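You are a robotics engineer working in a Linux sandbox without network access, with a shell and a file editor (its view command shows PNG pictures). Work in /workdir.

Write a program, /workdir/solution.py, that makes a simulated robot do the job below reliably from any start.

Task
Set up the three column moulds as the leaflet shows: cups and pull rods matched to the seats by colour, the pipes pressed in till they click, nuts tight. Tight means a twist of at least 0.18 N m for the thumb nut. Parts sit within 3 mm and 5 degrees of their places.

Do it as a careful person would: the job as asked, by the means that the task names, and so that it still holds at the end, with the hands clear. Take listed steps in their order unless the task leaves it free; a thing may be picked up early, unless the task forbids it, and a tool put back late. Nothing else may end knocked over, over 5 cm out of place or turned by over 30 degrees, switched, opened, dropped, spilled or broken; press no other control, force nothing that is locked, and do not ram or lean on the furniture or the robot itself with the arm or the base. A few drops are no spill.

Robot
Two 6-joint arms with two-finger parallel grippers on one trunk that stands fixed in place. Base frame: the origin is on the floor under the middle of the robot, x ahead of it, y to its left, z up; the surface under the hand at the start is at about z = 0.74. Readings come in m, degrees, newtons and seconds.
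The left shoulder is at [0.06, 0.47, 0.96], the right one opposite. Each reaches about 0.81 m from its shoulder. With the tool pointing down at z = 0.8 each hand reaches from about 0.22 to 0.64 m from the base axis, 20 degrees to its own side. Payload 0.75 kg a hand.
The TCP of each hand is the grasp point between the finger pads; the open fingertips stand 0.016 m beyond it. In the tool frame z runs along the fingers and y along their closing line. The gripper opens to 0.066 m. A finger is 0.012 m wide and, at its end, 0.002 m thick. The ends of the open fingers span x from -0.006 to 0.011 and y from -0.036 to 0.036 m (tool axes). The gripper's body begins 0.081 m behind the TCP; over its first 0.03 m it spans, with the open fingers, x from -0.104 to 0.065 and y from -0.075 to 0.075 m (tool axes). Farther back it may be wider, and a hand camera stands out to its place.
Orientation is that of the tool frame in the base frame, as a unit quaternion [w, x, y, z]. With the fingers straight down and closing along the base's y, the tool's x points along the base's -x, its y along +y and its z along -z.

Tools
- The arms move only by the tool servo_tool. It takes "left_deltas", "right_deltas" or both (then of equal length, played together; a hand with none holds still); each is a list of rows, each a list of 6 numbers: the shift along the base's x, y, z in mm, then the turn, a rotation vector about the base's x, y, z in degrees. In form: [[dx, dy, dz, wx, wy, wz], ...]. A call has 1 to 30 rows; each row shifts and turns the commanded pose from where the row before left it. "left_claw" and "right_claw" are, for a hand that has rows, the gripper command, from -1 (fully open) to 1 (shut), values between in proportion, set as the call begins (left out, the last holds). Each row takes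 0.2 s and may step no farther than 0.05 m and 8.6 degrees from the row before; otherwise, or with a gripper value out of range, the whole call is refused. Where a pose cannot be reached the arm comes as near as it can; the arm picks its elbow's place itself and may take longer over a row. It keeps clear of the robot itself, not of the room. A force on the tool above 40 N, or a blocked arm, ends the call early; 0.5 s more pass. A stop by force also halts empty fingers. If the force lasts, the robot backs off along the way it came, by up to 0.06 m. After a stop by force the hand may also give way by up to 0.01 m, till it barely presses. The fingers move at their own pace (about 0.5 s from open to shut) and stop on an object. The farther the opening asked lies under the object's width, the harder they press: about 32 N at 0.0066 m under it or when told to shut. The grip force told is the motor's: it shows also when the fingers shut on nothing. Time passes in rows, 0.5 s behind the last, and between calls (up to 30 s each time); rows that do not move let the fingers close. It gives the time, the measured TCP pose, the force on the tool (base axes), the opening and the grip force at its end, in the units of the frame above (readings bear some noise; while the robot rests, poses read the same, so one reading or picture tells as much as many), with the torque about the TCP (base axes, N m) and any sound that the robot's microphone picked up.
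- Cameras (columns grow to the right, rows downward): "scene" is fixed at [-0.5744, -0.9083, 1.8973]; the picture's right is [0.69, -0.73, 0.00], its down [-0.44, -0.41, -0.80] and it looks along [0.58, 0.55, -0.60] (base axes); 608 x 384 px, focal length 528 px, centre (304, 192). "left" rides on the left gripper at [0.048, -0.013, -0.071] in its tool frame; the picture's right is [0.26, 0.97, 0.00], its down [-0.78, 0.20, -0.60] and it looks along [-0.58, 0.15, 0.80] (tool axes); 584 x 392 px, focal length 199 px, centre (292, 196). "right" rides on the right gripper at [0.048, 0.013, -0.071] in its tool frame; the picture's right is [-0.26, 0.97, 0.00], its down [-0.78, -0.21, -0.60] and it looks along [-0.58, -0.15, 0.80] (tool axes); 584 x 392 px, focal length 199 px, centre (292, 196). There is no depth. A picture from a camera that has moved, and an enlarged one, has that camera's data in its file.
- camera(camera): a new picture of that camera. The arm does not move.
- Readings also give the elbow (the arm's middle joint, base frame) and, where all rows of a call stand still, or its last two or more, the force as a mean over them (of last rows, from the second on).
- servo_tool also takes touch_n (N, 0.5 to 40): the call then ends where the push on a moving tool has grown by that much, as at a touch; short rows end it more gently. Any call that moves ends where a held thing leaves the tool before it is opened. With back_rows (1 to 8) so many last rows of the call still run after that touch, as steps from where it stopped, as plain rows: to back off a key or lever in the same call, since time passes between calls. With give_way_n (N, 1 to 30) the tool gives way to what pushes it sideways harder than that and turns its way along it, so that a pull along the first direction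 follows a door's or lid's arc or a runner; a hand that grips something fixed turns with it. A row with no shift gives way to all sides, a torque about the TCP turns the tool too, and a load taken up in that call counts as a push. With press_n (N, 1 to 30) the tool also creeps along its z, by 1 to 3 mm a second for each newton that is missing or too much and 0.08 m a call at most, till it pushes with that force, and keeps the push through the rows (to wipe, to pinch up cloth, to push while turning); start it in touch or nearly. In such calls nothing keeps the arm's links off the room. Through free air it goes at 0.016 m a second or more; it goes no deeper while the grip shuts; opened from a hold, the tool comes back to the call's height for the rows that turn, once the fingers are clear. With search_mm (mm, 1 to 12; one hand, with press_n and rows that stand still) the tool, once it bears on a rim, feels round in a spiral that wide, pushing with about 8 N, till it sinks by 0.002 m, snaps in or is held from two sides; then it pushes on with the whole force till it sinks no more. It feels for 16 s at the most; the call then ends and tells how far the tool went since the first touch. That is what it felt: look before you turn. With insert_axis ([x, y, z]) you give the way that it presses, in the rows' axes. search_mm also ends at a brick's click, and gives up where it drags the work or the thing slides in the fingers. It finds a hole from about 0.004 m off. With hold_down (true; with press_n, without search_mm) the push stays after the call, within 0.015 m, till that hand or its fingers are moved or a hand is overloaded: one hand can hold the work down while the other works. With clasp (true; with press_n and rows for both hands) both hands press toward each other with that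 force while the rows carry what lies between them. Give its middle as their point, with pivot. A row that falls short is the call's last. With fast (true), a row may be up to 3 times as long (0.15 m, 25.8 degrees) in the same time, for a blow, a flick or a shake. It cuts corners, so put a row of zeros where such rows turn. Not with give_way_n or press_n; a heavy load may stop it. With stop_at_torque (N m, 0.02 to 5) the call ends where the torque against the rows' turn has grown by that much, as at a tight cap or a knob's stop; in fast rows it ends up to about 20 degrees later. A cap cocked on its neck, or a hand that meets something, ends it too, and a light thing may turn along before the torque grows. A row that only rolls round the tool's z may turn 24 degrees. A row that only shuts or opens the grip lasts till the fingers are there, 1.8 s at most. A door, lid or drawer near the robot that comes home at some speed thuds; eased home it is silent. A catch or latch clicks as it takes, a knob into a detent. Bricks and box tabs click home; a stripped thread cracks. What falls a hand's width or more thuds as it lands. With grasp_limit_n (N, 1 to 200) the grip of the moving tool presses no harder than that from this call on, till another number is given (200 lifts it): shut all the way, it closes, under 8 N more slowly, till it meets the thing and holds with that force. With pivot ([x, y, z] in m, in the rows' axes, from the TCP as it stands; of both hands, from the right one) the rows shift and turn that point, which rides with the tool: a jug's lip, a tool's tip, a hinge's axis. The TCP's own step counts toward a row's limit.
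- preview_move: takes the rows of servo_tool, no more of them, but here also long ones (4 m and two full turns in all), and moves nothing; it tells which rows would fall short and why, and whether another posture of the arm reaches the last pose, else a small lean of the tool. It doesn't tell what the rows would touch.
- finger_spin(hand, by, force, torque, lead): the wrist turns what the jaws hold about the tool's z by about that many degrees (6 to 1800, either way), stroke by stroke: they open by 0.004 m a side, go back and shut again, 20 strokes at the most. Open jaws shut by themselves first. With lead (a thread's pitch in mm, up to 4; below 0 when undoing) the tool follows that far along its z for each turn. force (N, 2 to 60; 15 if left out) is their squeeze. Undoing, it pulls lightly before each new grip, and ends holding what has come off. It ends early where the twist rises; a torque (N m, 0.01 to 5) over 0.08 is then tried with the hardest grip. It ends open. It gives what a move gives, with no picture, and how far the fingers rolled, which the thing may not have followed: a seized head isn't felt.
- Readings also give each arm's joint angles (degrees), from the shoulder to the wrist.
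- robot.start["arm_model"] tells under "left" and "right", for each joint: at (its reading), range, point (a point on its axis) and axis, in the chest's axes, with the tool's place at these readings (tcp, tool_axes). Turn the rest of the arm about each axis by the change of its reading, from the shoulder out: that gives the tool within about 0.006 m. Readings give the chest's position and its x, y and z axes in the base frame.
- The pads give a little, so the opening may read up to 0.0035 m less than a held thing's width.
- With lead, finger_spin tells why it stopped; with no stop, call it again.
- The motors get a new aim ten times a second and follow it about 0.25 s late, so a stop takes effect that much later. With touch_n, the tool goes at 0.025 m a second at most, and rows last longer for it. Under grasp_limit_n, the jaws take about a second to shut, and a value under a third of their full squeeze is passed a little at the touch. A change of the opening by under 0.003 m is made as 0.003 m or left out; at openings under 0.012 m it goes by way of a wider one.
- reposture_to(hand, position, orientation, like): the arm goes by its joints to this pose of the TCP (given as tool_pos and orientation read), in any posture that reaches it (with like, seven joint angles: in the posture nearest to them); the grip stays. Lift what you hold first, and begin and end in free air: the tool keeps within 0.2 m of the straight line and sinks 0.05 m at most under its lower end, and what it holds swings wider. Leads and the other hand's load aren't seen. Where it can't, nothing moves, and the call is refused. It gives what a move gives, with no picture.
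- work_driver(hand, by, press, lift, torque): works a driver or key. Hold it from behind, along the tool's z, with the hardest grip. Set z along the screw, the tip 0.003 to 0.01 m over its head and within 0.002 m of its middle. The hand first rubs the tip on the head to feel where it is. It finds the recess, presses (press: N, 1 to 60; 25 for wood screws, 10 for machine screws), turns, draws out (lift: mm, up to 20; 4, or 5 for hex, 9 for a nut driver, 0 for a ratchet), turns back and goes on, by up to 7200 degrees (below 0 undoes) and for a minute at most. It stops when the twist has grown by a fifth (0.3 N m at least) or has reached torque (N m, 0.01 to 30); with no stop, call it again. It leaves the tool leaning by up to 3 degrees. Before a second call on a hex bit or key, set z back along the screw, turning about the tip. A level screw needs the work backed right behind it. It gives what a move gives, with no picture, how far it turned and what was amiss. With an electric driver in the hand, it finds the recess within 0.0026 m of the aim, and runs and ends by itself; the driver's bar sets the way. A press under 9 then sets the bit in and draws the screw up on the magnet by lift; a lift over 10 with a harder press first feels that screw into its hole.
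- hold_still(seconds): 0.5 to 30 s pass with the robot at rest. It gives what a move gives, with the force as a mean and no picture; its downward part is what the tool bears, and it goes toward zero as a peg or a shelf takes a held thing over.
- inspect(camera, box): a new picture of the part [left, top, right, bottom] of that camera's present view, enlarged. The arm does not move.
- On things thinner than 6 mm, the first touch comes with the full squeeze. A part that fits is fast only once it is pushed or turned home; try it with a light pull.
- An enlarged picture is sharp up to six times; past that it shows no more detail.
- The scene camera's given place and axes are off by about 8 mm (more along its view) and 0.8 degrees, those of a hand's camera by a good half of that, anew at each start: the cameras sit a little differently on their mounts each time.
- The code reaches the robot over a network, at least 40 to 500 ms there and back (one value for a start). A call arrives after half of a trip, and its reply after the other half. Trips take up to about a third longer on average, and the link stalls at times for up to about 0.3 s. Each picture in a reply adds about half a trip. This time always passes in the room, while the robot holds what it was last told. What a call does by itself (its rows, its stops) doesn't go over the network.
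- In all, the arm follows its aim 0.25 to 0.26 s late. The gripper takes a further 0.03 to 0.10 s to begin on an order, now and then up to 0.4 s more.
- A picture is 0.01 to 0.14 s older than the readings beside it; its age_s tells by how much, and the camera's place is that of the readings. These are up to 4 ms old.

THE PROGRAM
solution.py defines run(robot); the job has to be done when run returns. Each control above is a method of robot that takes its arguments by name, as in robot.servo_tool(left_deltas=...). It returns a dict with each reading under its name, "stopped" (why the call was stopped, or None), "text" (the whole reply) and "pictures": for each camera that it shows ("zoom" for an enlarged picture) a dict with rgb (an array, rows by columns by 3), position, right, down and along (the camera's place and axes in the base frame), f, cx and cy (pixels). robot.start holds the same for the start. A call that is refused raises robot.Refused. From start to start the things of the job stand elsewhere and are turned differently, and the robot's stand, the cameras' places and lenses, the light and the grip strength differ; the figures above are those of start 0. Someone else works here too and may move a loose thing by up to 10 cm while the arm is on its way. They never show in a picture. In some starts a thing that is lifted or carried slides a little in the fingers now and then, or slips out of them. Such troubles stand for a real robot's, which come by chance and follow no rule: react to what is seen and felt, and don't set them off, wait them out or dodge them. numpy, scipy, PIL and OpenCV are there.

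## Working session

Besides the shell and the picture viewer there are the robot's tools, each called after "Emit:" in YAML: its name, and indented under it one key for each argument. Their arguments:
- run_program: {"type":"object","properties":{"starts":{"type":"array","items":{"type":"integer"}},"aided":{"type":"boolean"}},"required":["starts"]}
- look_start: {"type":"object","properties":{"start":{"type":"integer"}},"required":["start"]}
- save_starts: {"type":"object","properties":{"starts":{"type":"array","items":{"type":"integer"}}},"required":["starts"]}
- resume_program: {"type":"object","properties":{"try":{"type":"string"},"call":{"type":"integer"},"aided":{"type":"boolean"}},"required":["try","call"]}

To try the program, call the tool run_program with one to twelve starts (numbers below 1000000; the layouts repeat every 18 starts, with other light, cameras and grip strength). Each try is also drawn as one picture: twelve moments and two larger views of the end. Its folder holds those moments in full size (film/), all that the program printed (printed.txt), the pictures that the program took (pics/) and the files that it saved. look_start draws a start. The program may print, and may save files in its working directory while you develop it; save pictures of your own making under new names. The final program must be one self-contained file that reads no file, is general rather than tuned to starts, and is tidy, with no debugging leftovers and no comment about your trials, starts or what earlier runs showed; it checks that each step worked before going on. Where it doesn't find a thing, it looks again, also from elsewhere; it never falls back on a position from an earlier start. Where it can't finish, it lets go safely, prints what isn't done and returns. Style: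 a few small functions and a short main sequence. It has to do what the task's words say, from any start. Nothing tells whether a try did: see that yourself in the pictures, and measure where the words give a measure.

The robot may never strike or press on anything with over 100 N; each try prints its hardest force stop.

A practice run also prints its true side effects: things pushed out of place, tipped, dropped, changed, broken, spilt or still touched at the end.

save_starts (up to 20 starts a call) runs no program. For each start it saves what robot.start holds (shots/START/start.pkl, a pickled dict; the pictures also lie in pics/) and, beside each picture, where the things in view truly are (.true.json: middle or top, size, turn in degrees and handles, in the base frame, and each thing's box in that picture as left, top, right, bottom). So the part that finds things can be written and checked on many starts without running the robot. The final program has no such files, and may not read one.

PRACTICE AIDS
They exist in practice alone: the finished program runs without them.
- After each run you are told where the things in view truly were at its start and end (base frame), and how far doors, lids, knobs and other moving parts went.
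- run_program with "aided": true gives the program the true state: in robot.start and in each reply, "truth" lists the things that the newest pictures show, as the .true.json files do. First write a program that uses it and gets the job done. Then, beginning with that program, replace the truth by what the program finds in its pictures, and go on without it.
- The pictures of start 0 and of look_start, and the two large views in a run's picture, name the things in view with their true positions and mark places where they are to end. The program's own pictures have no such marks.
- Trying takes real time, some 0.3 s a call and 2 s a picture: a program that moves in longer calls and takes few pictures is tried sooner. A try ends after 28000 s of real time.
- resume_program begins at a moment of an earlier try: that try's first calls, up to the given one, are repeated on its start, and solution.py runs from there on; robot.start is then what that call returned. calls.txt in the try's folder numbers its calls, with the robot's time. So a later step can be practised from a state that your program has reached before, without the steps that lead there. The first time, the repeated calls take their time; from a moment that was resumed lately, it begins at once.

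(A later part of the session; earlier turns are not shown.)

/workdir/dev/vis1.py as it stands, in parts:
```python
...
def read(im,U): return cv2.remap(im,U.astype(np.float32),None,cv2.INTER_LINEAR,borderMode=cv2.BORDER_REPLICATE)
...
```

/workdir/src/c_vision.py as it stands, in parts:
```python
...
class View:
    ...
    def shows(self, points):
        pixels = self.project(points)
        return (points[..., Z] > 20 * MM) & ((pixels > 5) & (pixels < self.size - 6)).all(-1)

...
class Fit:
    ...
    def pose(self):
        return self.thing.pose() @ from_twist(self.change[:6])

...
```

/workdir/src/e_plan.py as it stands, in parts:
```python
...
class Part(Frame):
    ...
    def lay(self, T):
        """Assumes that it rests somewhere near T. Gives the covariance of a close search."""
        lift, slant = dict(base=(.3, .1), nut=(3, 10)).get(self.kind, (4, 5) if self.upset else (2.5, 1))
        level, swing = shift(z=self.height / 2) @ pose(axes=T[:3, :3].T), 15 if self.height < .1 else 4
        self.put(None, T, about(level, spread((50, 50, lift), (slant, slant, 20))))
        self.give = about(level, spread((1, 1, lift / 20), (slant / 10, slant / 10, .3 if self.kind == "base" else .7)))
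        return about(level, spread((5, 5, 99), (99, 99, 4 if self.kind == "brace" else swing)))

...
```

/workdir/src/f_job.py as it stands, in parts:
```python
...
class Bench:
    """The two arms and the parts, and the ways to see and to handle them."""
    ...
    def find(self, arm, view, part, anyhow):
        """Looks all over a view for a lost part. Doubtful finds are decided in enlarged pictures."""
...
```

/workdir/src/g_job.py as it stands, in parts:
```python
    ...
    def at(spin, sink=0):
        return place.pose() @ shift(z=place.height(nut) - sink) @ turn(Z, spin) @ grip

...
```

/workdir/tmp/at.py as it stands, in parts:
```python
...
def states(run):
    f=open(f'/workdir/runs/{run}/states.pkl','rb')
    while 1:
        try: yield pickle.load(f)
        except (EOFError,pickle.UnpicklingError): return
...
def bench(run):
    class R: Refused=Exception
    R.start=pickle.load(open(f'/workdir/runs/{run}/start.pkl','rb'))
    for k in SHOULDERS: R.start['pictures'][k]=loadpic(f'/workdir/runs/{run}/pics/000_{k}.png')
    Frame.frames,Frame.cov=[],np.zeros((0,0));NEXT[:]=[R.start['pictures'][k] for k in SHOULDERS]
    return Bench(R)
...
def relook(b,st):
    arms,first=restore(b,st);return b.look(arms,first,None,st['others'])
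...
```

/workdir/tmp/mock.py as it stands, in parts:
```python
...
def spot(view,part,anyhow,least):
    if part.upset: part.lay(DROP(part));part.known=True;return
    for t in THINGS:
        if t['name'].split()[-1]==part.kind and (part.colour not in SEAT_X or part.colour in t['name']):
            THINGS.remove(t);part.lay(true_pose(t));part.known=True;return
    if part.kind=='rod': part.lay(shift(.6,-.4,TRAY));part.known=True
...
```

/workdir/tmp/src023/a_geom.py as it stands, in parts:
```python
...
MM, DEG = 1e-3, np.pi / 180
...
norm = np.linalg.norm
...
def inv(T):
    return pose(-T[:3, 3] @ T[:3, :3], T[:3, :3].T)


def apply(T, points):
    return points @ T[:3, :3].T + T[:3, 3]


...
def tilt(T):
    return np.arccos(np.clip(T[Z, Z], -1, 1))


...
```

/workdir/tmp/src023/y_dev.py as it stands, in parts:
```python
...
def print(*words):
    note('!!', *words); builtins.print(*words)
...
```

```bash
cd /workdir; cat src/g_job.py src/y_dev.py src/y_scen.py
```

```text
# ---------------------------------------------------------------- the job

def take_to(bench, place, fussy=1):
    """Fetches a part for a place and holds it over there. `fussy` is how much a leaning hand is disliked."""
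    arm = bench.fetch(place, fussy)
    bench.bring(arm, [place])
    bench.sight(arm, place, place.over)
    return arm


def put_in(bench, place):
    if not place.part:
        arm = take_to(bench, place)
        if place.over > place.entry:
            bench.line_up(arm, place, place.over + 5 * MM)
        bench.enter(arm, place)
        bench.release(arm, place)


def press(arm, point):
    """Presses straight down with this point of the tool, harder and harder, till something snaps."""
    start = apply(arm.tool.pose(), point)
    q = arm.q
    for force in (6, 10, 14, 17, 20, 23, 26, 30):
        way = apply(arm.tool.pose(), point) - start
        if "snap" in arm.heard or way[Z] < -6 * MM:
            break
        q = q + arm.joints(shift(*-.7 * way[:2]) @ arm.tool.pose()) - arm.q
        arm.push(q, point, force)
        note("pressed", force, (apply(arm.tool.pose(), point) - start) / MM, arm.heard)
    arm.push(arm.q, point, 0)


def press_rim(bench, pipe):
    """Presses a pipe home with the shut fingertips set across its rim."""
    room, tip = Room(bench.parts, pipe), np.array([3.5, 0, 16]) * MM
    options = [(*room.best_spin(arm, pipe.pose(), pipe.spins(), touch, 0, .04), lean, arm, touch)
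               for lean in np.arange(0, 50, 10) * DEG for arm in bench.arms
               for touch in [shift(20.7 * MM, 0, pipe.height) @ turn(Y, np.pi - lean) @ pose(-tip)]]
    _, spin, _, arm, touch = min(options, key=lambda option: option[0] + 8 * option[2] ** 2)
    if spin is not None:
        bench.travel(arm, pipe.pose() @ turn(Z, spin) @ shift(z=.03) @ touch, 0)
        bench.watch(arm, pipe, apply(pipe.pose(), [0, 0, pipe.height]))
        arm.settle(pipe.pose() @ turn(Z, spin) @ shift(z=6 * MM) @ touch, tip, .7 * MM, 2 * MM, 3 * MM)
        arm.heard = ""
        arm.slide(pipe.pose() @ turn(Z, spin) @ shift(z=-4 * MM) @ touch, 3 * MM, touching=True)
        press(arm, tip)
        pipe.clicked = "snap" in arm.heard
        arm.rise(.04)


def put_pipe(bench, place):
    if not place.part:
        arm = take_to(bench, place, fussy=2)
        bench.enter(arm, place)
        press(arm, apply(inv(arm.tool.pose()) @ arm.held.pose(), [0, 0, arm.held.grip_heights[0]]))
        place.on.part.loosen(spread((1, 1, 0), 0))
        bench.release(arm, place)
    for _ in range(3):
        if not place.part.clicked:
            press_rim(bench, place.part)


def fit_to_pipes(pipes, place):
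    """The brace's shift and turn from its place that suit the tops of the pipes as they stand."""
    tops = [apply(inv(place.pose()) @ pipe.pose(), [0, 0, pipe.height]) for pipe in pipes]
    x, y, _ = np.array(sorted(tops, key=lambda top: top[X])).T
    seats = np.array(list(SEAT_X.values())) * MM
    note("tops", np.c_[x - seats, y].ravel() / MM)
    return shift(((x - seats).min() + (x - seats).max()) / 2, y.mean()) @ turn(Z, (y[2] - y[0]) / np.ptp(seats))


def put_brace(bench, place):
    """The near edges of the holes go down past the pipes' rims first and draw the pipes into line."""
    if place.part:
        return
    arm, near = take_to(bench, place), -np.sign(place.pose()[X, Y])
    fit = fit_to_pipes(bench.pipes, place)

    def rolled(aside, up, deg):
        return place.over + up * MM, fit @ shift(0, near * aside * MM) @ turn(X, -near * deg * DEG)

    for _ in range(7):
        bench.hover(arm, place, *rolled(2.5, 8, 8))
        fit = fit_to_pipes(bench.pipes, place)
        bench.line_up(arm, place, *rolled(2.5, 8, 8))
        for way in ((2.5, -2, 8), (-1, -5, 8), (0, -9, 0), (0, -12, 0)):
            arm.slide(place.aim(arm, *rolled(*way)), 2 * MM, touching=True)
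            note("rolling", way, place.height(arm.held) / MM - place.over / MM)
        for pipe in bench.pipes:
            pipe.parent.loosen(spread((1, 1, 0), .2))
        bench.brace.loosen(spread((0, 0, 2), (4, 0, 0)))
        if place.height(arm.held) < place.over - 5 * MM:
            bench.enter(arm, place)
            return bench.release(arm, place)
    raise Trouble("the brace does not go over the pipes")


def plan_strokes(bench, nut, place):
    """The arm, the grip, the last spin and the length of the best strokes for turning a nut."""
    room, spins, options = Room(bench.parts, nut), np.arange(24) * 15 * DEG, []
    for arm in bench.arms:
        for lean, grip in nut.grips():
            if 0 <= lean < 50 * DEG:
                costs = np.array([room.best_spin(arm, place.pose(), [spin], grip, nut.gape(), .02)[0] for spin in spins])
                options += [(np.roll(costs, -i)[:n + 1].max() + 4 * (lean / (30 * DEG)) ** 2 - 1.3 * np.log2(n),
                             arm, grip, spins[i], spins[n]) for i in range(24) for n in (3, 6, 9, 12)]
    cost, *plan = min(options, key=lambda option: option[0])
    note("strokes", cost, plan[0].side, tilt(plan[1] @ turn(Y, np.pi)) / DEG, plan[3] / DEG)
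    if cost == np.inf:
        raise Trouble("no arm can turn the nut")
    return plan


def tighten(bench, nut, place):
    """Runs a nut down stroke by stroke, and feels for its seat in small steps over the last part of the way."""
    arm, grip, last, length = plan_strokes(bench, nut, place)
    twists, steps, unseen = [], round(length / (7.5 * DEG)), 0

    def at(spin, sink=0):
        return place.pose() @ shift(z=place.height(nut) - sink) @ turn(Z, spin) @ grip

    def start():
        most = last + length + 6 * DEG
        return most - (most - heading(inv(place.pose()) @ nut.pose())) % (45 * DEG)

    def measure():
        nut.loosen(spread((.2, .2, .5), (.2, .2, 6)))
        bench.base.stir(.7)
        fit = bench.watch(arm, nut, nut.middle())
        note("nut at", to_twist(inv(place.pose()) @ nut.pose()) / UNITS)
        if fit.quality < SEEN:
            nut.place = place.part = None
            nut.lose()
            raise Trouble("a nut is not on its stud")

    nut.loosen(spread((0, 0, .3), (0, 0, 8)))
    bench.approach(arm, nut, lambda: at(start()))
    for stroke in range(round(16 * 2 * np.pi / length)):
        arm.settle(at(start()), PAD, 1.5 * MM, 2 * MM, 3 * MM)
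        spins = np.linspace(start(), last, steps + 1)[1:]
        sinks = (start() - spins) / (2 * np.pi) * PITCH * MM
        free = int((place.height(nut) - sinks > NEAR_SEAT).sum())
        for k, some in enumerate(filter(len, [spins[:free], *spins[free:, None]])):
            arm.follow([arm.joints(at(spin, MM)) for spin in some], 0, wait=3 * (k == 0), gently=False, touching=True)
            twists.append(arm.twist())
            note("turned", stroke, k, place.height(nut) / MM, twists[-1], arm.opening / MM, to_twist(inv(at(some[-1])) @ arm.tool.pose()) / UNITS)
            if len(some) == 1 and np.median(twists + [-.1, 0]) - twists[-1] > TIGHT:
                nut.fix = nut.fix @ turn(Z, some[-1] - start())
                arm.push(arm.q, PAD, 0)
                arm.grip(nut.gape())
                arm.rise(.04)
                measure()
                note("tight at", place.height(nut) / MM)
                if place.height(nut) > 1.5 * MM:
                    raise Trouble("a nut sticks above its seat")
                return
        nut.fix = nut.fix @ turn(Z, last - start()) @ shift(z=-sinks[-1] * (place.height(nut) > 0))
        arm.follow([arm.joints(at(spin)) for spin in np.linspace(last, start(), steps + 1)[1:]], nut.gape(), wait=3)
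        unseen += length
        if unseen > 260 * DEG:
            unseen = 0
            measure()
    raise Trouble("a nut does not tighten")


NEAR_SEAT, TIGHT = 1.15 * MM, .32


def put_nut(bench, place):
    put_in(bench, place)
    tighten(bench, place.part, place)


def leaflet(bench):
    """The leaflet's steps in their order, each with the place that it fills."""
    def seat(x, z):
        return shift(x * MM, ROW_Y * MM, z * MM)

    def far_first(parts):
        """The seats' colours, from the farthest from these parts to the nearest."""
        y = np.mean([part.middle()[Y] for part in parts])
        return sorted(SEAT_X, key=lambda colour: -abs(cups[colour].pose()[Y, 3] - y))

    base = Place(None, np.eye(4))
    base.part, pipe_top = bench.base, SEAT_FLOOR + PIPE_STOP + PIPE_LENGTH
    cups = {colour: Place(base, seat(x, SEAT_FLOOR), [bench.cups[colour]], RING_TOP - SEAT_FLOOR) for colour, x in SEAT_X.items()}
    pipes = {colour: Place(cups[colour], shift(z=PIPE_STOP * MM), bench.pipes, CUP_HEIGHT - PIPE_STOP, slack=1.5, play=1)
             for colour in far_first(bench.pipes)}
    brace = Place(base, seat(0, SHOULDER), [bench.brace], STUD_TOP - SHOULDER, over=pipe_top - SHOULDER, play=.3)
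    nuts = [Place(base, seat(x, SHOULDER + BRACE_THICK), bench.nuts, STUD_TOP - SHOULDER - BRACE_THICK, slack=6, play=.3)
            for x in POST_X]
    rods = [Place(pipes[colour], np.eye(4), [bench.rods[colour]], PIPE_LENGTH) for colour in far_first(bench.rods.values())]
    collars = [Place(pipes[colour], shift(z=(PIPE_LENGTH - SPIGOT) * MM), bench.collars, SPIGOT,
                     over=ROD_LENGTH - PIPE_LENGTH + SPIGOT) for colour in far_first(bench.collars)]
    stages = ((put_in, cups.values()), (put_pipe, pipes.values()), (put_brace, [brace]), (put_nut, nuts),
              (put_in, rods), (put_in, collars))
    return [(step, place) for step, places in stages for place in places]


def find_parts(bench, _):
    bench.search()
    if not bench.base.known:
        raise Trouble("the base is not in sight")


def insist(bench, step, place):
    """Does a step and tells whether it worked. After trouble it frees the hands, looks for what is lost and goes again."""
    for effort in range(9):
        try:
            if effort:
                bench.recover(effort)
            step(bench, place)
            return True
        except (Trouble, bench.arms[0].robot.Refused, np.linalg.LinAlgError) as trouble:
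            print("Trouble:", trouble)
    return False


def withdraw(bench, _):
    for arm in list(bench.away):
        if arm.held:
            bench.empty(arm)
        bench.park(arm)


def report(bench, finished):
    """Looks the stand over from both sides and prints what is not done."""
    fits = bench.look(bench.arms, points=np.r_[bench.base.points(), bench.base.points() + [0, 0, .1]], others=len(bench.parts))[1]
    missing = [part.name for part in bench.parts[1:] if not part.place or fits[part].count > 40 and fits[part].quality < .2]
    unheard = sum(not pipe.clicked for pipe in bench.pipes if pipe.place)
    if missing:
        print("Not in place:", ", ".join(missing))
    if unheard:
        print("Pipes that were not heard to click:", unheard)
    print("The three moulds are set up." if finished and not missing and not unheard else "The job is not finished.")


def run(robot):
    bench = Bench(robot)
    finished = insist(bench, find_parts, None) and all(insist(bench, step, place) for step, place in leaflet(bench))
    insist(bench, withdraw, None)
    report(bench, finished)
# ---- development only
import pickle, time, os, sys, builtins, traceback
np.set_printoptions(suppress=True, linewidth=200, precision=1)
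LOG = SPY = None
def note(*words):
    global LOG
    LOG = LOG or open('log.txt', 'w')
    builtins.print(*[round(float(w), 2) if isinstance(w, float) else w for w in words], file=LOG, flush=True)
    if words[0] in ('released', 'lined up', 'down', 'in hand') and SPY and SPY.truth:
        held = [a.held for a in SPY.bench.arms if a.held] or [sys._getframe(1).f_locals['part']]
        tell(held[0])
    if words[0] in ('nut at', 'tight at') and SPY.truth: tell(sys._getframe(1).f_locals['nut'], SPY.bench.base)
def print(*words):
    note('!!', *words); builtins.print(*words)
class Spy:
    def __init__(s, robot):
        s.r, s.start, s.Refused, s.n, s.truth = robot, robot.start, robot.Refused, 0, robot.start.get('truth')
        s.f = open('calls.pkl', 'wb'); s.bench = None; s.t = 0
    def __getattr__(s, name):
        def call(**k):
            r = getattr(s.r, name)(**k); s.n += 1; s.truth = r.get('truth', s.truth); s.t = r.get('t', s.t)
            side = k.get('hand') or ('left' if 'left_deltas' in k else 'right')
            arm = s.bench and s.bench.arms[side == 'right']
            pickle.dump(dict(n=s.n, name=name, k=k, r={a: b for a, b in r.items() if a not in ('pictures',)}, cmd=arm and arm.command, side=side), s.f); s.f.flush()
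            if name not in ('camera', 'inspect'):
                extra = {a: b for a, b in r.items() if not a.startswith(('left_', 'right_', 'chest')) and b and a not in ('t', 'text', 'pictures', 'truth') and 'joints allow' not in a}
                opts = {a: (len(b) if a.endswith('deltas') else round(b, 2) if isinstance(b, float) else b) for a, b in k.items()}
                note('   #%d t%.0f' % (s.n, r['t']), name if name != 'servo_tool' else '', opts, np.array(r[side + '_tool_pos']) * 1000, 'miss', '[%s]' % ' '.join('%.2f' % v for v in (inverse(side, read_pose(r, side)) - arm.goal) / DEG) if arm and hasattr(arm, 'goal') else '', 'F', r.get(side + '_mean force', r[side + '_force']), 'o', '%.1f' % (r[side + '_opening'] * 1000), extra or '')
            return r
        return call
def true_pose(t):
    return pose(t['centre']) @ turn(Z, t['yaw'] * DEG) @ turn(X, np.pi / 2 * (t['tilt'] > 80)) @ shift(z=-t['size'][2] / 2)
def truth_of(part):
    L = [t for t in SPY.truth or [] if part.kind in t['name'].split()[-1] and (part.colour not in SEAT_X or part.colour in t['name'])]
    return min(L, key=lambda t: norm(t['centre'] - part.middle())) if L else None
def tell(*parts):
    for p in parts:
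        t = truth_of(p); tb = truth_of(SPY.bench.base)
        rel = (np.array(t['centre']) - tb['centre'] - p.middle() + SPY.bench.base.middle()) * 1000 if t and tb else ''
        note('     ~', p.name, 'tilt %.1f' % (tilt(p.pose()) / DEG), *(('true', np.array(t['centre']) * 1000, t['yaw'], t['tilt'], 'err', rel) if t else ()))
_follow = Arm.follow
def follow(self, path, *a, **k):
    if len(path): self.goal = path[-1]
    return _follow(self, path, *a, **k)
Arm.follow = follow
_look = Bench.look
def look(self, arms, *a, **k):
    SPY.bench = self
    views, fits = _look(self, arms, *a, **k)
    F = [f for f in fits.values() if f.quality]
    note('   look #%d' % SPY.n, *[arm.side for arm in arms], ' '.join('%s:%.2f/%s(%.1f)' % (f.thing.kind[:3], f.quality, '+'.join(str(o.count) for o in f.outlines), norm(f.change[:3]) / MM) for f in F))
    for i, view in enumerate(views):
        im, n = np.ascontiguousarray(view.rgb.astype(np.uint8)[..., ::-1]), SPY.n + i + 1 - len(views)
        for f in F:
            for o in f.outlines:
                for u in o.pixels if o.view is view else []: cv2.circle(im, tuple(int(x * 16) for x in u), 8, (255, 0, 255) if f.quality > .35 else (0, 255, 255), -1, cv2.LINE_AA, 4)
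        cv2.putText(im, '%d' % n, (5, 385), 0, .6, (0, 255, 255), 2); cv2.imwrite('v%04d.jpg' % n, im)
    return views, fits
Bench.look = look
_insist = insist
def insist(bench, step, *a):
    note('== %s %s call %d t %.0f cpu %.0f' % (step.__name__, a[0] and a[0].parts[0].name, SPY.n, SPY.t, time.process_time()))
    return _insist(bench, step, *a)
_run = run
def run(robot):
    global SPY
    SPY = Spy(robot)
    pickle.dump({**robot.start, 'pictures': {k: {a: b for a, b in p.items() if a != 'rgb'} for k, p in robot.start['pictures'].items()}}, open('start.pkl', 'wb'))
    try: _run(SPY)
    except Exception: print(traceback.format_exc()[-900:])
    import resource; note('== end call %d t %.0f cpu %.0f mem %.0f' % (SPY.n, SPY.t, time.process_time(), resource.getrusage(0).ru_maxrss / 1000))
# ---- development only: rehearsals of the recovery steps
START = int(os.getcwd().split('start')[-1]) if 'start' in os.getcwd() else -1
DROPS = {14: ['cup', 'collar'], 10: ['rod'], 12: ['nut', 'brace']}.get(START, [])
SKIP = [1] * (START == 7)
_travel = Bench.travel
def travel(self, arm, T, opening=None):
    if arm.held and arm.held.kind in DROPS and norm((T - arm.tool.pose())[:2, 3]) > .05 and sys._getframe(2).f_code.co_name == 'take_to':
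        DROPS.remove(arm.held.kind); note('!! rehearsed drop', arm.held.name)
        _travel(self, arm, shift(*(T - arm.tool.pose())[:3, 3] * (.4, .4, .6)) @ arm.tool.pose())
        arm.grip(FULL_OPENING); arm.grip(0)
    return _travel(self, arm, T, opening)
Bench.travel = travel
_press = press
def press(arm, point):
    if SKIP: SKIP.pop(); note('!! press left out'); return
    return _press(arm, point)
```

```bash
cd /workdir; cat tmp/mk; cat tmp/mock.py; cat tmp/dt; cat tmp/at.py; cat tmp/q2.py; ps aux | grep snap.py | head
```

```text
#!/bin/bash
cd /workdir; ./build y_dev.py && (timeout 550 python3 tmp/mock.py 0 1 2 3 4 5 6 7 8 2>&1 | cut -c1-330 | head -20 > tmp/o1 & timeout 550 python3 tmp/mock.py 9 10 11 12 13 14 15 16 17 2>&1 | cut -c1-330| head -20 > tmp/o2; wait; cat tmp/o1 tmp/o2)
# kinematic mock: no vision, no contact. Catches code errors and planning failures.
import sys,json,pickle,time,os
os.makedirs('/workdir/tmp/m%s'%sys.argv[1],exist_ok=True);os.chdir('/workdir/tmp/m%s'%sys.argv[1]);exec(open('/workdir/solution.py').read())
class Mock:
    Refused=RuntimeError
    def __init__(s,st):
        s.start=pickle.load(open(f'/workdir/shots/{st}/start.pkl','rb'));s.t=0;s.n=0
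        s.T={k:forward(k,inverse(k,read_pose(s.start,k))+SAG) for k in SHOULDERS};s.o=dict(left=.066,right=.066)
    def servo_tool(s,**k):
        r=dict(stopped=None,text='',heard='snap' if s.n%9 else '');s.n+=1
        for side in SHOULDERS:
            for row in k.get(side+'_deltas',[]):
                assert norm(row[:3])<50 and norm(row[3:])<8.6
                T=s.T[side];s.T[side]=pose(T[:3,3]+np.array(row[:3])*MM,from_twist(np.r_[0,0,0,np.array(row[3:])*DEG])[:3,:3]@T[:3,:3]);s.t+=.2
            b=SPY.bench;arm=b.arms[side=='right'];q=inverse(side,s.T[side])-SAG
            q-=np.clip(arm.command-SAG-arm.goal,-PLAY,PLAY) if hasattr(arm,'goal') else 0
            T=forward(side,q);near=min(b.parts,key=lambda p:norm(apply(p.pose(),[0,0,p.grip_heights[0]])-T[:3,3])-.07*(p.kind=='brace' and not p.place))
            if side+'_deltas' in k and ((q<LOWEST-.05)|(q>HIGHEST+.05)).any(): OUT[-1]=OUT[-1].rstrip('!')+'!'
            if side+'_claw' in k:
                assert -1<=k[side+'_claw']<=1
                s.o[side]=(1-k[side+'_claw'])/2*.066 or near.width-MM
            tq=-.5*(near.kind=='nut' and near.place is not None and near.place.height(near)<.6*MM)*T[:3,Z]
            r.update({side+'_tool_pos':T[:3,3],side+'_orientation':np.roll(Rotation.from_matrix(T[:3,:3]).as_quat(),1),side+'_opening':s.o[side],side+'_force':[0,0,0],side+'_torque':tq.tolist(),side+'_gripper_force':30})
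        s.t+=.7;r['t']=s.t;return r
class F: quality=.8;count=100;merit=lambda:.8
def look(self,arms,first=(),points=None,others=0):
    SPY.bench=self;SPY.r.t+=len(arms);return [None]*len(arms),{p:F for p in self.parts if p.known}
Bench.look=look
def spot(view,part,anyhow,least):
    if part.upset: part.lay(DROP(part));part.known=True;return
    for t in THINGS:
        if t['name'].split()[-1]==part.kind and (part.colour not in SEAT_X or part.colour in t['name']):
            THINGS.remove(t);part.lay(true_pose(t));part.known=True;return
    if part.kind=='rod': part.lay(shift(.6,-.4,TRAY));part.known=True
_lower=Bench.lower
def lower(arm,place,z): return _lower(arm,place,max(z,place.slack*(arm.held.kind=='nut')))
Bench.lower=staticmethod(lower)
_path=Room.path
def path(self,arm,goal,balls):
    P=_path(self,arm,goal,balls);g=min(self.clearance(arm,arm.true_pose(q),q,balls) for a,b in zip([arm.q]+P,P) for q in np.linspace(a,b,20))
    if g<.004: OUT.append('GAP%.0f(%.0f,%.0f)'%tuple(1000*x for x in (g,self.clearance(arm,arm.true_pose(arm.q),arm.q,balls),self.clearance(arm,arm.true_pose(goal),goal,balls))))
    return P
Room.path=path
_note=note
def note(*w):
    if w[0]=='fetch': OUT.append('%s:%s%s(%.0f)'%(w[1].split()[-1][:2],w[3] and '%s%.0f'%(w[3][0][0],w[3][1]),'R'*bool(w[4]),w[2]))
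    if w[0]=='strokes': OUT.append('[%s%.0f/%.0f(%.0f)]'%(w[2][0],w[3],w[4],w[1]))
    _note(*w)
for st in map(int,sys.argv[1:]) if __name__=='__main__' else []:
    Frame.frames,Frame.cov=[],np.zeros((0,0));t0=time.time();OUT=['']
    THINGS=json.load(open(f'/workdir/shots/{st%18}/pics/000_scene.true.json'))['things']
    m=Mock(st);run(m);builtins.print(st,' '.join(OUT),'t%.0f cpu%.0f'%(m.t,time.time()-t0))
#!/bin/bash
cd /workdir; ./build y_dev.py; (timeout 570 python3 tmp/det2.py 0 1 3 5 8 13 18 19 20 2>&1 | cut -c1-350 | head -30 > tmp/o1 & timeout 570 python3 tmp/det2.py 21 22 23 24 25 26 27 28 30 2>&1 | cut -c1-350 | head -30 > tmp/o2; wait; cat tmp/o1 tmp/o2)
# loads recorded states into the present code
import sys,json,pickle,time,os,glob
os.makedirs('/workdir/tmp/at',exist_ok=True);os.chdir('/workdir/tmp/at');exec(open('/workdir/solution.py').read())
from PIL import Image
np.set_printoptions(suppress=True,linewidth=200,precision=1)
def note(*w): pass
Bench.look=_look
def loadpic(p):
    d=json.load(open(p[:-4]+'.json')); d={k:np.array(v) if isinstance(v,list) else v for k,v in d.items()}; d['rgb']=np.array(Image.open(p).convert('RGB')); return d
def states(run):
    f=open(f'/workdir/runs/{run}/states.pkl','rb')
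    while 1:
        try: yield pickle.load(f)
        except (EOFError,pickle.UnpicklingError): return
NEXT=[]
def photo(self,points=None):
    p=NEXT.pop(0);self.sense(camera_pose(p)@inv(self.camera.nominal),self.opening);return p
Arm.photograph=photo
def bench(run):
    class R: Refused=Exception
    R.start=pickle.load(open(f'/workdir/runs/{run}/start.pkl','rb'))
    for k in SHOULDERS: R.start['pictures'][k]=loadpic(f'/workdir/runs/{run}/pics/000_{k}.png')
    Frame.frames,Frame.cov=[],np.zeros((0,0));NEXT[:]=[R.start['pictures'][k] for k in SHOULDERS]
    return Bench(R)
def restore(b,st):
    F=Frame.frames
    for a,(q,o,h) in zip(b.arms,st['arms']): a.q=q;a.opening=None;a.sense(forward(a.side,q),o);a.held=h and F[h]
    for f,d in zip(F,st['frames']):
        for k,v in d.items(): setattr(f,k,(None if v is None else F[v]) if k=='parent' else v)
    Frame.cov=st['cov'].copy();NEXT[:]=[loadpic(p) for p in st['pics']]
    return [b.arms[s=='right'] for s in st['sides']],[F[i] for i in st['first']]
def relook(b,st):
    arms,first=restore(b,st);return b.look(arms,first,None,st['others'])
def tr(part,st):
    L=[t for t in st['truth'] or [] if part.kind in t['name'].split()[-1] and (part.colour not in SEAT_X or part.colour in t['name'])]
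    return min(L,key=lambda t:norm(t['centre']-part.middle())) if L else None
def err(b,part,st):
    t,tb=tr(part,st),tr(b.base,st)
    return (np.array(t['centre'])-tb['centre']-part.middle()+b.base.middle())/MM if t and tb else np.full(3,np.nan)
def draw(views,fits,path,k=2):
    ims=[]
    for view in views:
        im=cv2.resize(np.ascontiguousarray(view.rgb.astype(np.uint8)[...,::-1]),None,fx=k,fy=k,interpolation=cv2.INTER_CUBIC)
        for f in fits:
            for o in f.outlines if f.quality else []:
                if o.view is view:
                    off,w=o.match(2)
                    for u,d,ww in zip(o.pixels,off,w): cv2.circle(im,tuple(int(((x+.5)*k-.5)*16) for x in u),20,(0,255,0) if ww>.5 and abs(d)<1.3 else (0,0,255),-1,cv2.LINE_AA,4)
        ims.append(im)
    cv2.imwrite(path,np.hstack(ims))
exec(open('/workdir/tmp/at.py').read())
def rod(c,w=2,k=7.5,f=0,z0=158,ft=5,fr=18,wire='wire'):
    knob=[(0,z0),(k,z0),(k,178),(0,178)] if not f else [(0,z0),(k-f,z0),(k,z0+f),(k,178-f),(k-f,178),(0,178)]
    return [Lathe(c,[(0,0),(fr,0),(fr,ft),(0,ft)]),Lathe(wire,[(w,ft),(w,z0)]),Lathe(c,knob)]
V=eval(sys.argv[1]);R={i:{} for i in range(len(V))}
for run in sys.argv[2:]:
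    b=bench(run);k=0
    for st in states(run):
        if st['first'] and Frame.frames[st['first'][-1]].kind=='rod':
            p=Frame.frames[st['first'][-1]];d=st['frames'][st['first'][-1]];k+=1
            if k%2: continue
            arms,first=restore(b,st);inside=p.pose()[2,3]<.8 and abs(p.pose()[1,3]-b.base.pose()[1,3])<.1
            key=('approach' if 'approach' in st['who'] else 'in pipe' if inside else 'held' if 'sight' in st['who'] else 'other')
            first=first[:-1];views,_=b.look(arms,first)
            S=[(f.fix) for f in Frame.frames],Frame.cov.copy()
            for i,v in enumerate(V):
                for f,x in zip(Frame.frames,S[0]):f.fix=x
                Frame.cov=S[1].copy();p.solids=rod(p.colour,**v);fit=track(views,p,LEEWAYS[:1])
                R[i].setdefault(key,[]).append([fit.quality,norm(err(b,p,st)[:2])])
for i,v in enumerate(V): print(v,' '.join('%s %d q%.2f min%.2f e%.1f'%(k,len(x),np.mean(x,0)[0],np.min(x,0)[0],np.nanmean(x,0)[1]) for k,x in sorted(R[i].items())))
agent    25800  0.0  0.0   4320  2652 ?        S    09:00   0:00 grep snap.py
```

```bash
cd /workdir; ps -eo pid,ppid,pgid,args | grep -E "snap" | grep -v grep | cut -c1-200; cat tmp/snap.py | head -50; cat tmp/det2.py
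```

```text
# replays a run with its own solution.py; writes states.pkl: the estimator's state before every look
import sys,os,json,glob,pickle,tempfile
run_=sys.argv[1]; D=f'/workdir/runs/{run_}'
src=open(D+'/solution.py').read()
os.chdir(tempfile.mkdtemp(suffix='_'+run_)); exec(src)
from PIL import Image
def loadpic(p):
    d=json.load(open(p[:-4]+'.json')); d={k:np.array(v) if isinstance(v,list) else v for k,v in d.items()}; d['rgb']=np.array(Image.open(p).convert('RGB')); d['path']=p; return d
CALLS=[];f=open(D+'/calls.pkl','rb')
while 1:
    try:CALLS.append(pickle.load(f))
    except EOFError:break
PICS=sorted((p for p in glob.glob(D+'/pics/*.png') if int(os.path.basename(p).split('_')[0])>0),key=lambda p:int(os.path.basename(p).split('_')[0]))
class Replay:
    Refused=RuntimeError
    def __init__(s):
        s.start=pickle.load(open(D+'/start.pkl','rb'))
        for k in ('left','right'): s.start['pictures'][k]=loadpic(D+f'/pics/000_{k}.png')
        s.i=0;s.p=0
    def __getattr__(s,name):
        def call(**k):
            c=CALLS[s.i];s.i+=1
            assert c['name']==name,(c['n'],name)
            if name=='servo_tool':
                key=[x for x in k if x.endswith('deltas')][0]
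                assert abs(np.sum(k[key],0)-np.sum(c['k'][key],0)).max()<.3,('diverged',c['n'])
            r=dict(c['r'])
            if name in('camera','inspect'): r['pictures']={k['camera'] if name=='camera' else 'zoom':loadpic(PICS[s.p])};s.p+=1
            return r
        return call
cv2.imwrite=lambda *a:0;builtins.print,_p=(lambda *a,**k:0),builtins.print
OUT=open(D+'/states.pkl','wb');_l=Bench.look;RP=Replay()
def look(self,arms,first=(),points=None,others=0):
    F=Frame.frames;ix=lambda f:f and F.index(f);p0=RP.p;fr=sys._getframe(1);who=[]
    while fr and len(who)<4: who.append(fr.f_code.co_name);fr=fr.f_back
    st=dict(frames=[dict(parent=ix(f.parent),nominal=f.nominal,fix=f.fix,**({k:getattr(f,k) for k in('known','give','upset','home')}|dict(place=bool(f.place)) if isinstance(f,Part) else {})) for f in F],
            cov=Frame.cov.copy(),arms=[(a.q,a.opening,ix(a.held)) for a in self.arms],sides=[a.side for a in arms],first=[ix(p) for p in first],others=others,who=who)
    out=_l(self,arms,first,points,others)
    st.update(n=SPY.n,pics=PICS[p0:RP.p],truth=SPY.truth,fits={ix(p):(f.quality,f.count) for p,f in out[1].items()});pickle.dump(st,OUT)
    return out
Bench.look=look
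run(RP);OUT.close()
_p(run_,'replayed',SPY.n,'of',len(CALLS))
# best true / best false merit per part name over the first four views; found parts are taken in as in a run
exec(open('/workdir/tmp/sets.py').read())
def note(*w): pass
_m=Fit.merit
def merit(self):
    m=_m(self)
    if self.quality:
        p=self.thing;c=self.coverage();d=dist(p,apply(self.pose(),[0,0,p.height/2]),truth)
        if not any(t.known and t.name==p.name and norm(t.middle()-apply(self.pose(),[0,0,p.height/2]))<.022 for t in b.parts):
            REC.append((p,d<(.045 if p.kind in ("base","brace") else .035),m*c,self.quality,c,getattr(self,'share',1),VI))
    return m
Fit.merit=merit
for st in map(int,sys.argv[1:]):
    b,views,truth=load(st);REC=[];t0=time.time()
    for VI,(side,p) in enumerate(views[:6]):
        view=show(b,side,p);lost=[p for p in b.parts if not p.known]
        for part in lost:
            if (b.base.known or part is b.base) and not [t for t in lost[:lost.index(part)] if t.name==part.name and not t.known]: spot(view,part,False,FOUND)
    out=[]
    for p in b.parts:
        tr=max([r[2:] for r in REC if r[0] is p and r[1]]+[(0,0,0,0,0)]);fa=max([r[2:] for r in REC if r[0] is p and not r[1]]+[(0,0,0,0,0)])
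        if tr[0]<.52: out.append('%s%s T%.2f(q%.2f c%.2f s%.2f v%d)'%('' if p.known else 'MISS ',p.name,*tr))
        if fa[0]>.42: out.append('%s FALSE%.2f(q%.2f c%.2f s%.2f v%d)'%(p.name,*fa))
    print(st,min(6,len(views)),'; '.join(out if b.base.known else out[:2]),'%.0fs'%(time.time()-t0))
```

```bash
cd /workdir; kill -- -25302; rm -f runs/023_start7/states.pkl runs/023_start0/states.pkl
python3 - <<'E'
s=open('tmp/mock.py').read()
s=s.replace('''def spot(view,part,anyhow,least):
    if part.upset: part.lay(DROP(part));part.known=True;return
''','''def find(self,arm,view,part,anyhow):
''').replace("_lower=Bench.lower","Bench.find=find\n_lower=Bench.lower").replace("merit=lambda:.8","merit=lambda:.8")
open('tmp/mock.py','w').write(s)
E
tmp/mk
```

```text
The three moulds are set up.
0  cu:r24(2) cu:r12(0) cu:r12(0) pi:l0R(5) GAP1(3,33) pi:r12(0) pi:l36(4) pi:l48(7) GAP4(4,25) br:r0(4) nu:l36(6) [l12/90(-1)] nu:r0(1) [r0/90(-2)] ro:r48(4) ro:r36(2) ro:r24(1) co:l0R(6) co:r12(1) co:l48(6) co:l24(2) t1298 cpu32
The three moulds are set up.
1  cu:r24(1) cu:r12(0) cu:r12(0) pi:l24R(5) pi:r0(0) pi:l12R(5) pi:r12(0) pi:l36(4) br:r12(2) nu:l36(6) [l24/45(3)] nu:r0(1) [r0/90(-2)] ro:r36(3) ro:r36(2) ro:r24(1) co:r36(3) co:l12R(8) co:r24(3) co:l48(5) t1417 cpu33
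The three moulds are set up.
2  cu:r24(1) cu:r12(0) cu:r12(0) pi:l12R(5) pi:r12(0) pi:l12R(5) pi:r12(0) pi:l36(4) br:r12(2) nu:r48(6) [l24/45(3)] nu:r0(1) [r0/90(-2)] ro:r36(3) ro:r24(2) ro:r24(1) co:r36(3) co:l12R(8) co:r24(3) co:l48(5) t1424 cpu33
The three moulds are set up.
3  cu:r24(1) cu:r12(0) cu:r12(0) pi:l12R(5) pi:r12(0) pi:l12R(6) pi:r12(1) pi:l36(6) br:r12(2) nu:r48(6) [l24/45(4)] nu:r0(1) [r0/90(-2)] ro:r36(4) ro:r36(2) ro:r24(1) co:r36(3) co:r48(8) co:l48(6) t1379 cpu33
The three moulds are set up.
4  cu:r36(3) cu:r24(1) cu:r12(1) pi:l12R(5) pi:r12(0) pi:l48(7) pi:l36(4) br:r24(3) nu:l24(3) [l24/45(3)] nu:r0(1) [r0/90(-2)] ro:r48(6) ro:r36(3) ro:r24(1) co:l0R(6) co:r24(1) co:l60(8) co:l36(4) t1382 cpu32
The three moulds are set up.
5  cu:l12(1) cu:l24(1) cu:r36(5) pi:l36(4) pi:l24(2) pi:l12(1) br:r60(14) nu:l24(3) [l0/90(-2)] nu:r12(2) [r12/45(1)] ro:r24R(7) ro:l36(2) ro:r60(8) ro:r48(4) co:l48(5) co:l36(5) co:l24(2) t1367 cpu22
The three moulds are set up.
6  cu:r24(2) cu:r24(1) cu:r12(1) pi:l12R(6) pi:r12(1) pi:l12R(7) pi:r24(2) pi:l48(7) br:r12(18) GAP-0(40,-0) GAP-0(-0,23) nu:r60(9) [l36/45(6)] nu:r12(2) [r0/90(-1)] ro:r48(5) ro:r36(3) ro:r36(2) co:l12R(7) co:r24(1) co:r48(8) co:l48(6) t1417 cpu30
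The three moulds are set up.
7  cu:r24(1) cu:r12(0) cu:r12(0) pi:l24R(5) pi:r0(0) pi:l12R(5) pi:r12(0) pi:l48(7) GAP0(1,25) br:r0(2) nu:l24(4) [l24/45(4)] nu:r0(1) [r0/90(-2)] ro:r36(4) ro:r36(2) ro:r24(1) co:r36(3) co:l12R(8) co:r24(3) co:l48(5) t1409 cpu34
The three moulds are set up.
8  cu:l24(1) cu:r24(1) cu:r36(4) pi:l0R(5) pi:r12(0) pi:l36(4) pi:l24(2) br:r24(4) nu:l12(2) [l12/90(-1)] nu:r0(2) [r0/90(-2)] ro:r12R(7) ro:l36(2) ro:r48(4) ro:r36(2) co:l0R(6) co:r24(1) co:l48(6) co:l24(2) t1330 cpu29
The three moulds are set up.
9  cu:r24(1) cu:r12(0) cu:r12(0) pi:l12R(5) pi:r12(0) pi:l12R(6) pi:r12(1) pi:l36(5) br:r12(2) nu:r0R(8) nu:l24(3) [l24/45(4)] nu:r0(1) [r0/90(-2)] ro:r48(5) ro:r36(2) ro:r24(1) co:r36(3) co:l12R(9) co:r24(4) co:l48(5) t1436 cpu33
The three moulds are set up.
10  cu:r12(0) cu:r0(0) cu:r12(0) pi:l24R(5) pi:r0(0) pi:l12R(5) pi:r12(0) pi:l48(11) GAP1(1,25) br:r0(1) nu:l36(6) [l24/45(3)] nu:r0(1) [r0/90(-2)] ro:r36(2) ro:r24(1) ro:r24(1) co:r36(4) co:l12R(7) co:r12(2) co:l48(5) t1411 cpu36
The three moulds are set up.
11  cu:r24(1) cu:r12(0) cu:r12(0) pi:l24R(5) pi:r0(0) pi:l12R(5) pi:r12(0) pi:l48(7) br:r0(2) nu:l48(8) [l36/45(6)] nu:r0(1) [r0/90(-2)] ro:r48(5) ro:r36(2) ro:r24(1) co:r24(2) co:r48(7) co:l48(5) t1373 cpu34
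The three moulds are set up.
12  cu:r24(1) cu:r12(0) cu:r12(0) pi:l24R(5) GAP1(4,33) pi:r0(0) pi:l12R(5) pi:r12(0) pi:l48(10) br:r0(2) nu:r-12R(8) nu:l24(3) [l24/45(3)] nu:r0(1) [r0/90(-2)] ro:r36(4) ro:r36(2) ro:r24(1) co:r36(3) co:l12R(8) co:r24(3) co:l48(6) t1443 cpu37
The three moulds are set up.
13  cu:r24(1) cu:r12(0) cu:r12(0) pi:l12R(5) pi:r0(0) pi:l36(4) pi:l12(1) br:r0(2) nu:l36(5) [l0/90(-2)] nu:r0(1) [r0/90(-2)] ro:r48(4) ro:r36(2) ro:r24(1) co:r36(6) co:l48(6) co:l24(2) t1271 cpu29
The three moulds are set up.
14  cu:r24(1) cu:r12(0) cu:r12(0) pi:l12R(5) pi:r12(0) pi:l12R(6) pi:r12(1) pi:l36(7) br:r12(2) nu:r0R(10) nu:l36(5) [l36/45(6)] nu:r0(1) [r0/90(-2)] ro:r48(5) ro:r36(2) ro:r24(1) co:r36(3) co:l12R(9) co:r24(4) co:l48(6) t1438 cpu33
The three moulds are set up.
15  cu:r24(1) cu:r12(0) cu:r12(0) pi:l24R(5) pi:r0(0) pi:l12R(5) pi:r12(0) pi:l36(4) br:r12(2) nu:r-12R(8) nu:l24(3) [l24/90(2)] nu:r0(1) [r0/90(-2)] ro:r36(4) ro:r36(2) ro:r24(1) co:r36(5) co:l12R(8) co:r24(3) co:l36(5) t1353 cpu34
The three moulds are set up.
16  cu:l12(0) cu:l12(0) cu:l24(3) pi:l36(4) pi:l24(2) pi:l12(0) br:r60(13) nu:l12(2) [l0/90(-2)] nu:r12(2) [r12/45(1)] ro:r24R(6) ro:l24(1) ro:r12R(7) ro:l36(2) ro:r48(5) co:l48(5) co:l24(5) co:l12(1) t1365 cpu23
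The three moulds are set up.
17  cu:r24(1) cu:r12(0) cu:r12(0) pi:l24R(5) pi:r0(0) pi:l12R(6) pi:r12(1) pi:l48(7) br:r0(3) nu:l36(6) [l36/45(6)] nu:r0(1) [r0/90(-2)] ro:r48(4) ro:r36(2) ro:r24(1) co:r36(3) co:r48(8) co:l48(6) t1377 cpu31
```

```bash
cd /workdir; cat > tmp/q3.py <<'E'
exec(open('/workdir/tmp/at.py').read())
run_,kind,x,y=sys.argv[1],sys.argv[2],float(sys.argv[3]),float(sys.argv[4]);n0=int(sys.argv[5]);most=int(sys.argv[6])
b=bench(run_);k=0
for st in states(run_):
    if 'search' in st['who'][:2] and st['n']>n0:
        views,fits=relook(b,st)
        lost=[p for p in b.parts if not p.known and p.kind==kind]
        if not lost: continue
        p=lost[0];v=views[0];t0=time.time()
        sh=v.shows(apply(inv(v.camera.pose()),np.array([x*MM,y*MM,.755])))
        f=spot(v,p,True)
        print(st['n'],st['sides'],'shown' if sh else '-',p.upset,' | '.join('%.2f %s %.0f%s'%(m,mid/MM,tilt(T)/DEG,' TRUE' if norm(mid[:2]/MM-[x,y])<30 else '') for m,mid,T,_ in f[:3]),'%.0fs'%(time.time()-t0),flush=True)
        k+=1
        if k>=most: break
E
(timeout 280 python3 tmp/q3.py 023_start12 nut 431 -27 300 8; timeout 280 python3 tmp/q3.py 023_start3 nut 296 -243 300 8) > tmp/o1 2>&1 &
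(timeout 280 python3 tmp/q3.py 023_start14 collar 468 -23 900 8; timeout 280 python3 tmp/q3.py 023_start10 rod 549 -400 600 8) > tmp/o2 2>&1; wait; cut -c1-220 tmp/o1 tmp/o2 | head -50
```

```text
Traceback (most recent call last):
  File "/workdir/tmp/q3.py", line 12, in <module>
    print(st['n'],st['sides'],'shown' if sh else '-',p.upset,' | '.join('%.2f %s %.0f%s'%(m,mid/MM,tilt(T)/DEG,' TRUE' if norm(mid[:2]/MM-[x,y])<30 else '') for m,mid,T,_ in f[:3]),'%.0fs'%(time.time()-t0),flush=True)
    ~~~~~^^^^^^^^^^^^^^^^^^^^^^^^^^^^^^^^^^^^^^^^^^^^^^^^^^^^^^^^^^^^^^^^^^^^^^^^^^^^^^^^^^^^^^^^^^^^^^^^^^^^^^^^^^^^^^^^^^^^^^^^^^^^^^^^^^^^^^^^^^^^^^^^^^^^^^^^^^^^^^^^^^^^^^^^^^^^^^^^^^^^^^^^^^^^^^^^^^^^^^^^^^^^^^^^
TypeError: print() got an unexpected keyword argument 'flush'
Traceback (most recent call last):
  File "/workdir/tmp/q3.py", line 12, in <module>
    print(st['n'],st['sides'],'shown' if sh else '-',p.upset,' | '.join('%.2f %s %.0f%s'%(m,mid/MM,tilt(T)/DEG,' TRUE' if norm(mid[:2]/MM-[x,y])<30 else '') for m,mid,T,_ in f[:3]),'%.0fs'%(time.time()-t0),flush=True)
    ~~~~~^^^^^^^^^^^^^^^^^^^^^^^^^^^^^^^^^^^^^^^^^^^^^^^^^^^^^^^^^^^^^^^^^^^^^^^^^^^^^^^^^^^^^^^^^^^^^^^^^^^^^^^^^^^^^^^^^^^^^^^^^^^^^^^^^^^^^^^^^^^^^^^^^^^^^^^^^^^^^^^^^^^^^^^^^^^^^^^^^^^^^^^^^^^^^^^^^^^^^^^^^^^^^^^^
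TypeError: print() got an unexpected keyword argument 'flush'
Traceback (most recent call last):
  File "/workdir/tmp/q3.py", line 12, in <module>
    print(st['n'],st['sides'],'shown' if sh else '-',p.upset,' | '.join('%.2f %s %.0f%s'%(m,mid/MM,tilt(T)/DEG,' TRUE' if norm(mid[:2]/MM-[x,y])<30 else '') for m,mid,T,_ in f[:3]),'%.0fs'%(time.time()-t0),flush=True)
    ~~~~~^^^^^^^^^^^^^^^^^^^^^^^^^^^^^^^^^^^^^^^^^^^^^^^^^^^^^^^^^^^^^^^^^^^^^^^^^^^^^^^^^^^^^^^^^^^^^^^^^^^^^^^^^^^^^^^^^^^^^^^^^^^^^^^^^^^^^^^^^^^^^^^^^^^^^^^^^^^^^^^^^^^^^^^^^^^^^^^^^^^^^^^^^^^^^^^^^^^^^^^^^^^^^^^^
TypeError: print() got an unexpected keyword argument 'flush'
Traceback (most recent call last):
  File "/workdir/tmp/q3.py", line 12, in <module>
    print(st['n'],st['sides'],'shown' if sh else '-',p.upset,' | '.join('%.2f %s %.0f%s'%(m,mid/MM,tilt(T)/DEG,' TRUE' if norm(mid[:2]/MM-[x,y])<30 else '') for m,mid,T,_ in f[:3]),'%.0fs'%(time.time()-t0),flush=True)
    ~~~~~^^^^^^^^^^^^^^^^^^^^^^^^^^^^^^^^^^^^^^^^^^^^^^^^^^^^^^^^^^^^^^^^^^^^^^^^^^^^^^^^^^^^^^^^^^^^^^^^^^^^^^^^^^^^^^^^^^^^^^^^^^^^^^^^^^^^^^^^^^^^^^^^^^^^^^^^^^^^^^^^^^^^^^^^^^^^^^^^^^^^^^^^^^^^^^^^^^^^^^^^^^^^^^^^
TypeError: print() got an unexpected keyword argument 'flush'
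```

```bash
cd /workdir; sed -i 's/,flush=True//; s/        print(st/        builtins.print(st/' tmp/q3.py
(timeout 280 python3 tmp/q3.py 023_start12 nut 431 -27 300 8; timeout 280 python3 tmp/q3.py 023_start3 nut 296 -243 300 8) > tmp/o1 2>&1 &
(timeout 280 python3 tmp/q3.py 023_start14 collar 468 -23 900 8; timeout 280 python3 tmp/q3.py 023_start10 rod 549 -400 600 8) > tmp/o2 2>&1; wait; cut -c1-220 tmp/o1 tmp/o2 | head -50
```

```text
504 ['left'] - True 0.40 [581.8  84.4 751.9] 0 | 0.39 [578.8 223.  757.3] 90 | 0.31 [576.5 513.  752.8] 0 8s
506 ['left'] shown True 0.48 [424.8 -35.  757.2] 90 TRUE | 0.39 [582.6  83.5 753. ] 180 | 0.34 [585.3 225.5 753. ] 180 11s
510 ['right'] shown True 0.35 [424.9 -35.3 757.3] 90 TRUE | 0.32 [573.8 220.2 757.3] 90 | 0.27 [ 324.3 -263.3  752.9] 0 10s
512 ['right'] - True 0.33 [486.8  42.2 864.4] 0 | 0.32 [ 396.2 -263.2  752.7] 0 8s
516 ['left'] shown True 0.35 [419.7 -33.2 756.6] 54 TRUE | 0.31 [581.1 223.9 753.1] 180 | 0.29 [330.  231.2 752.9] 180 9s
520 ['right'] shown True 0.37 [428.1 -36.  756.9] 54 TRUE | 0.30 [ 323.9 -259.7  753.2] 180 | 0.29 [ 399.4 -258.   753.1] 180 10s
524 ['left'] - True 0.34 [586.1 225.  752.8] 0 | 0.26 [533.1 130.  757.3] 90 6s
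526 ['left'] shown True 0.37 [580.3 225.5 753.1] 180 | 0.28 [440.5 133.7 757.3] 90 7s
686 ['right'] shown True 0.43 [ 571.1 -305.8  752.7] 0 | 0.36 [ 281.8 -237.9  756.6] 90 TRUE | 0.35 [ 445.6 -263.   868.9] 90 9s
688 ['right'] - True 0.56 [ 294.5 -442.2  756.2] 54 | 0.39 [ 570.8 -438.7  752.5] 0 | 0.34 [ 619.1 -524.6  753.1] 0 6s
690 ['right'] - True 0.58 [ 294.4 -440.8  756.5] 54 | 0.35 [ 340.5 -446.1  752.9] 0 | 0.31 [ 397.2 -242.2  753. ] 0 6s
692 ['right'] shown True 0.25 [ 318.1 -247.1  752.9] 0 TRUE 9s
694 ['right'] - True 0.54 [ 405.9 -439.   756.4] 54 | 0.27 [ 579.1 -308.2  753.3] 180 5s
696 ['right'] shown True 0.31 [ 282.4 -237.   757.3] 90 TRUE | 0.28 [ 493.9 -282.6  756.5] 54 | 0.28 [ 579.1 -325.2  753. ] 0 11s
698 ['right'] - True 0.37 [485.1  49.6 864.9] 0 | 0.26 [ 579.6 -360.4  753. ] 0 | 0.26 [ 467.  -281.5  756.5] 54 9s
700 ['right'] - True 0.36 [ 580.7 -441.   752.6] 0 | 0.35 [ 572.6 -308.6  757.2] 90 | 0.29 [ 624.5 -527.6  752.9] 180 6s
1077 ['right'] - True  6s
1079 ['right'] shown True 0.58 [460.7 -18.3 763.5] 59 TRUE 6s
1081 ['right'] shown True 0.43 [459.9 -18.5 765.1] 59 TRUE 9s
1083 ['right'] shown True  6s
1085 ['right'] shown True  8s
1087 ['right'] shown True 0.44 [460.1 -18.3 764.5] 59 TRUE 8s
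1089 ['right'] - True 0.27 [ 547.2 -554.1  773.2] 90 4s
1091 ['right'] - True  5s
852 ['right'] shown True 0.43 [ 559.4 -390.6  756. ] 94 TRUE 6s
854 ['right'] shown True 0.29 [ 558.6 -387.4  757.1] 94 TRUE 4s
856 ['right'] shown True  6s
860 ['left'] - True  5s
862 ['left'] - True  7s
864 ['left'] - True  6s
868 ['right'] shown True 0.48 [ 557.6 -389.9  759.3] 94 TRUE 4s
870 ['right'] shown True 0.37 [ 558.8 -389.8  756.2] 94 TRUE 5s
```

```bash
cd /workdir; cat vw; ./vw 023_start3 686 688 696 694
```

```text
#!/usr/bin/env python3
import sys,cv2,numpy as np,glob
run=sys.argv[1]; ims=[]
for n in sys.argv[2:]:
    p=f'runs/{run}/v{int(n):04d}.jpg' if n.isdigit() else glob.glob(f'runs/{run}/{n}')[0]
    ims.append(cv2.resize(cv2.imread(p),(584,392)))
c=2 if len(ims) in (2,4) else min(3,len(ims))
while len(ims)%c: ims.append(ims[0]*0)
cv2.imwrite('tmp/a.png',np.vstack([np.hstack(ims[i:i+c]) for i in range(0,len(ims),c)]))
```

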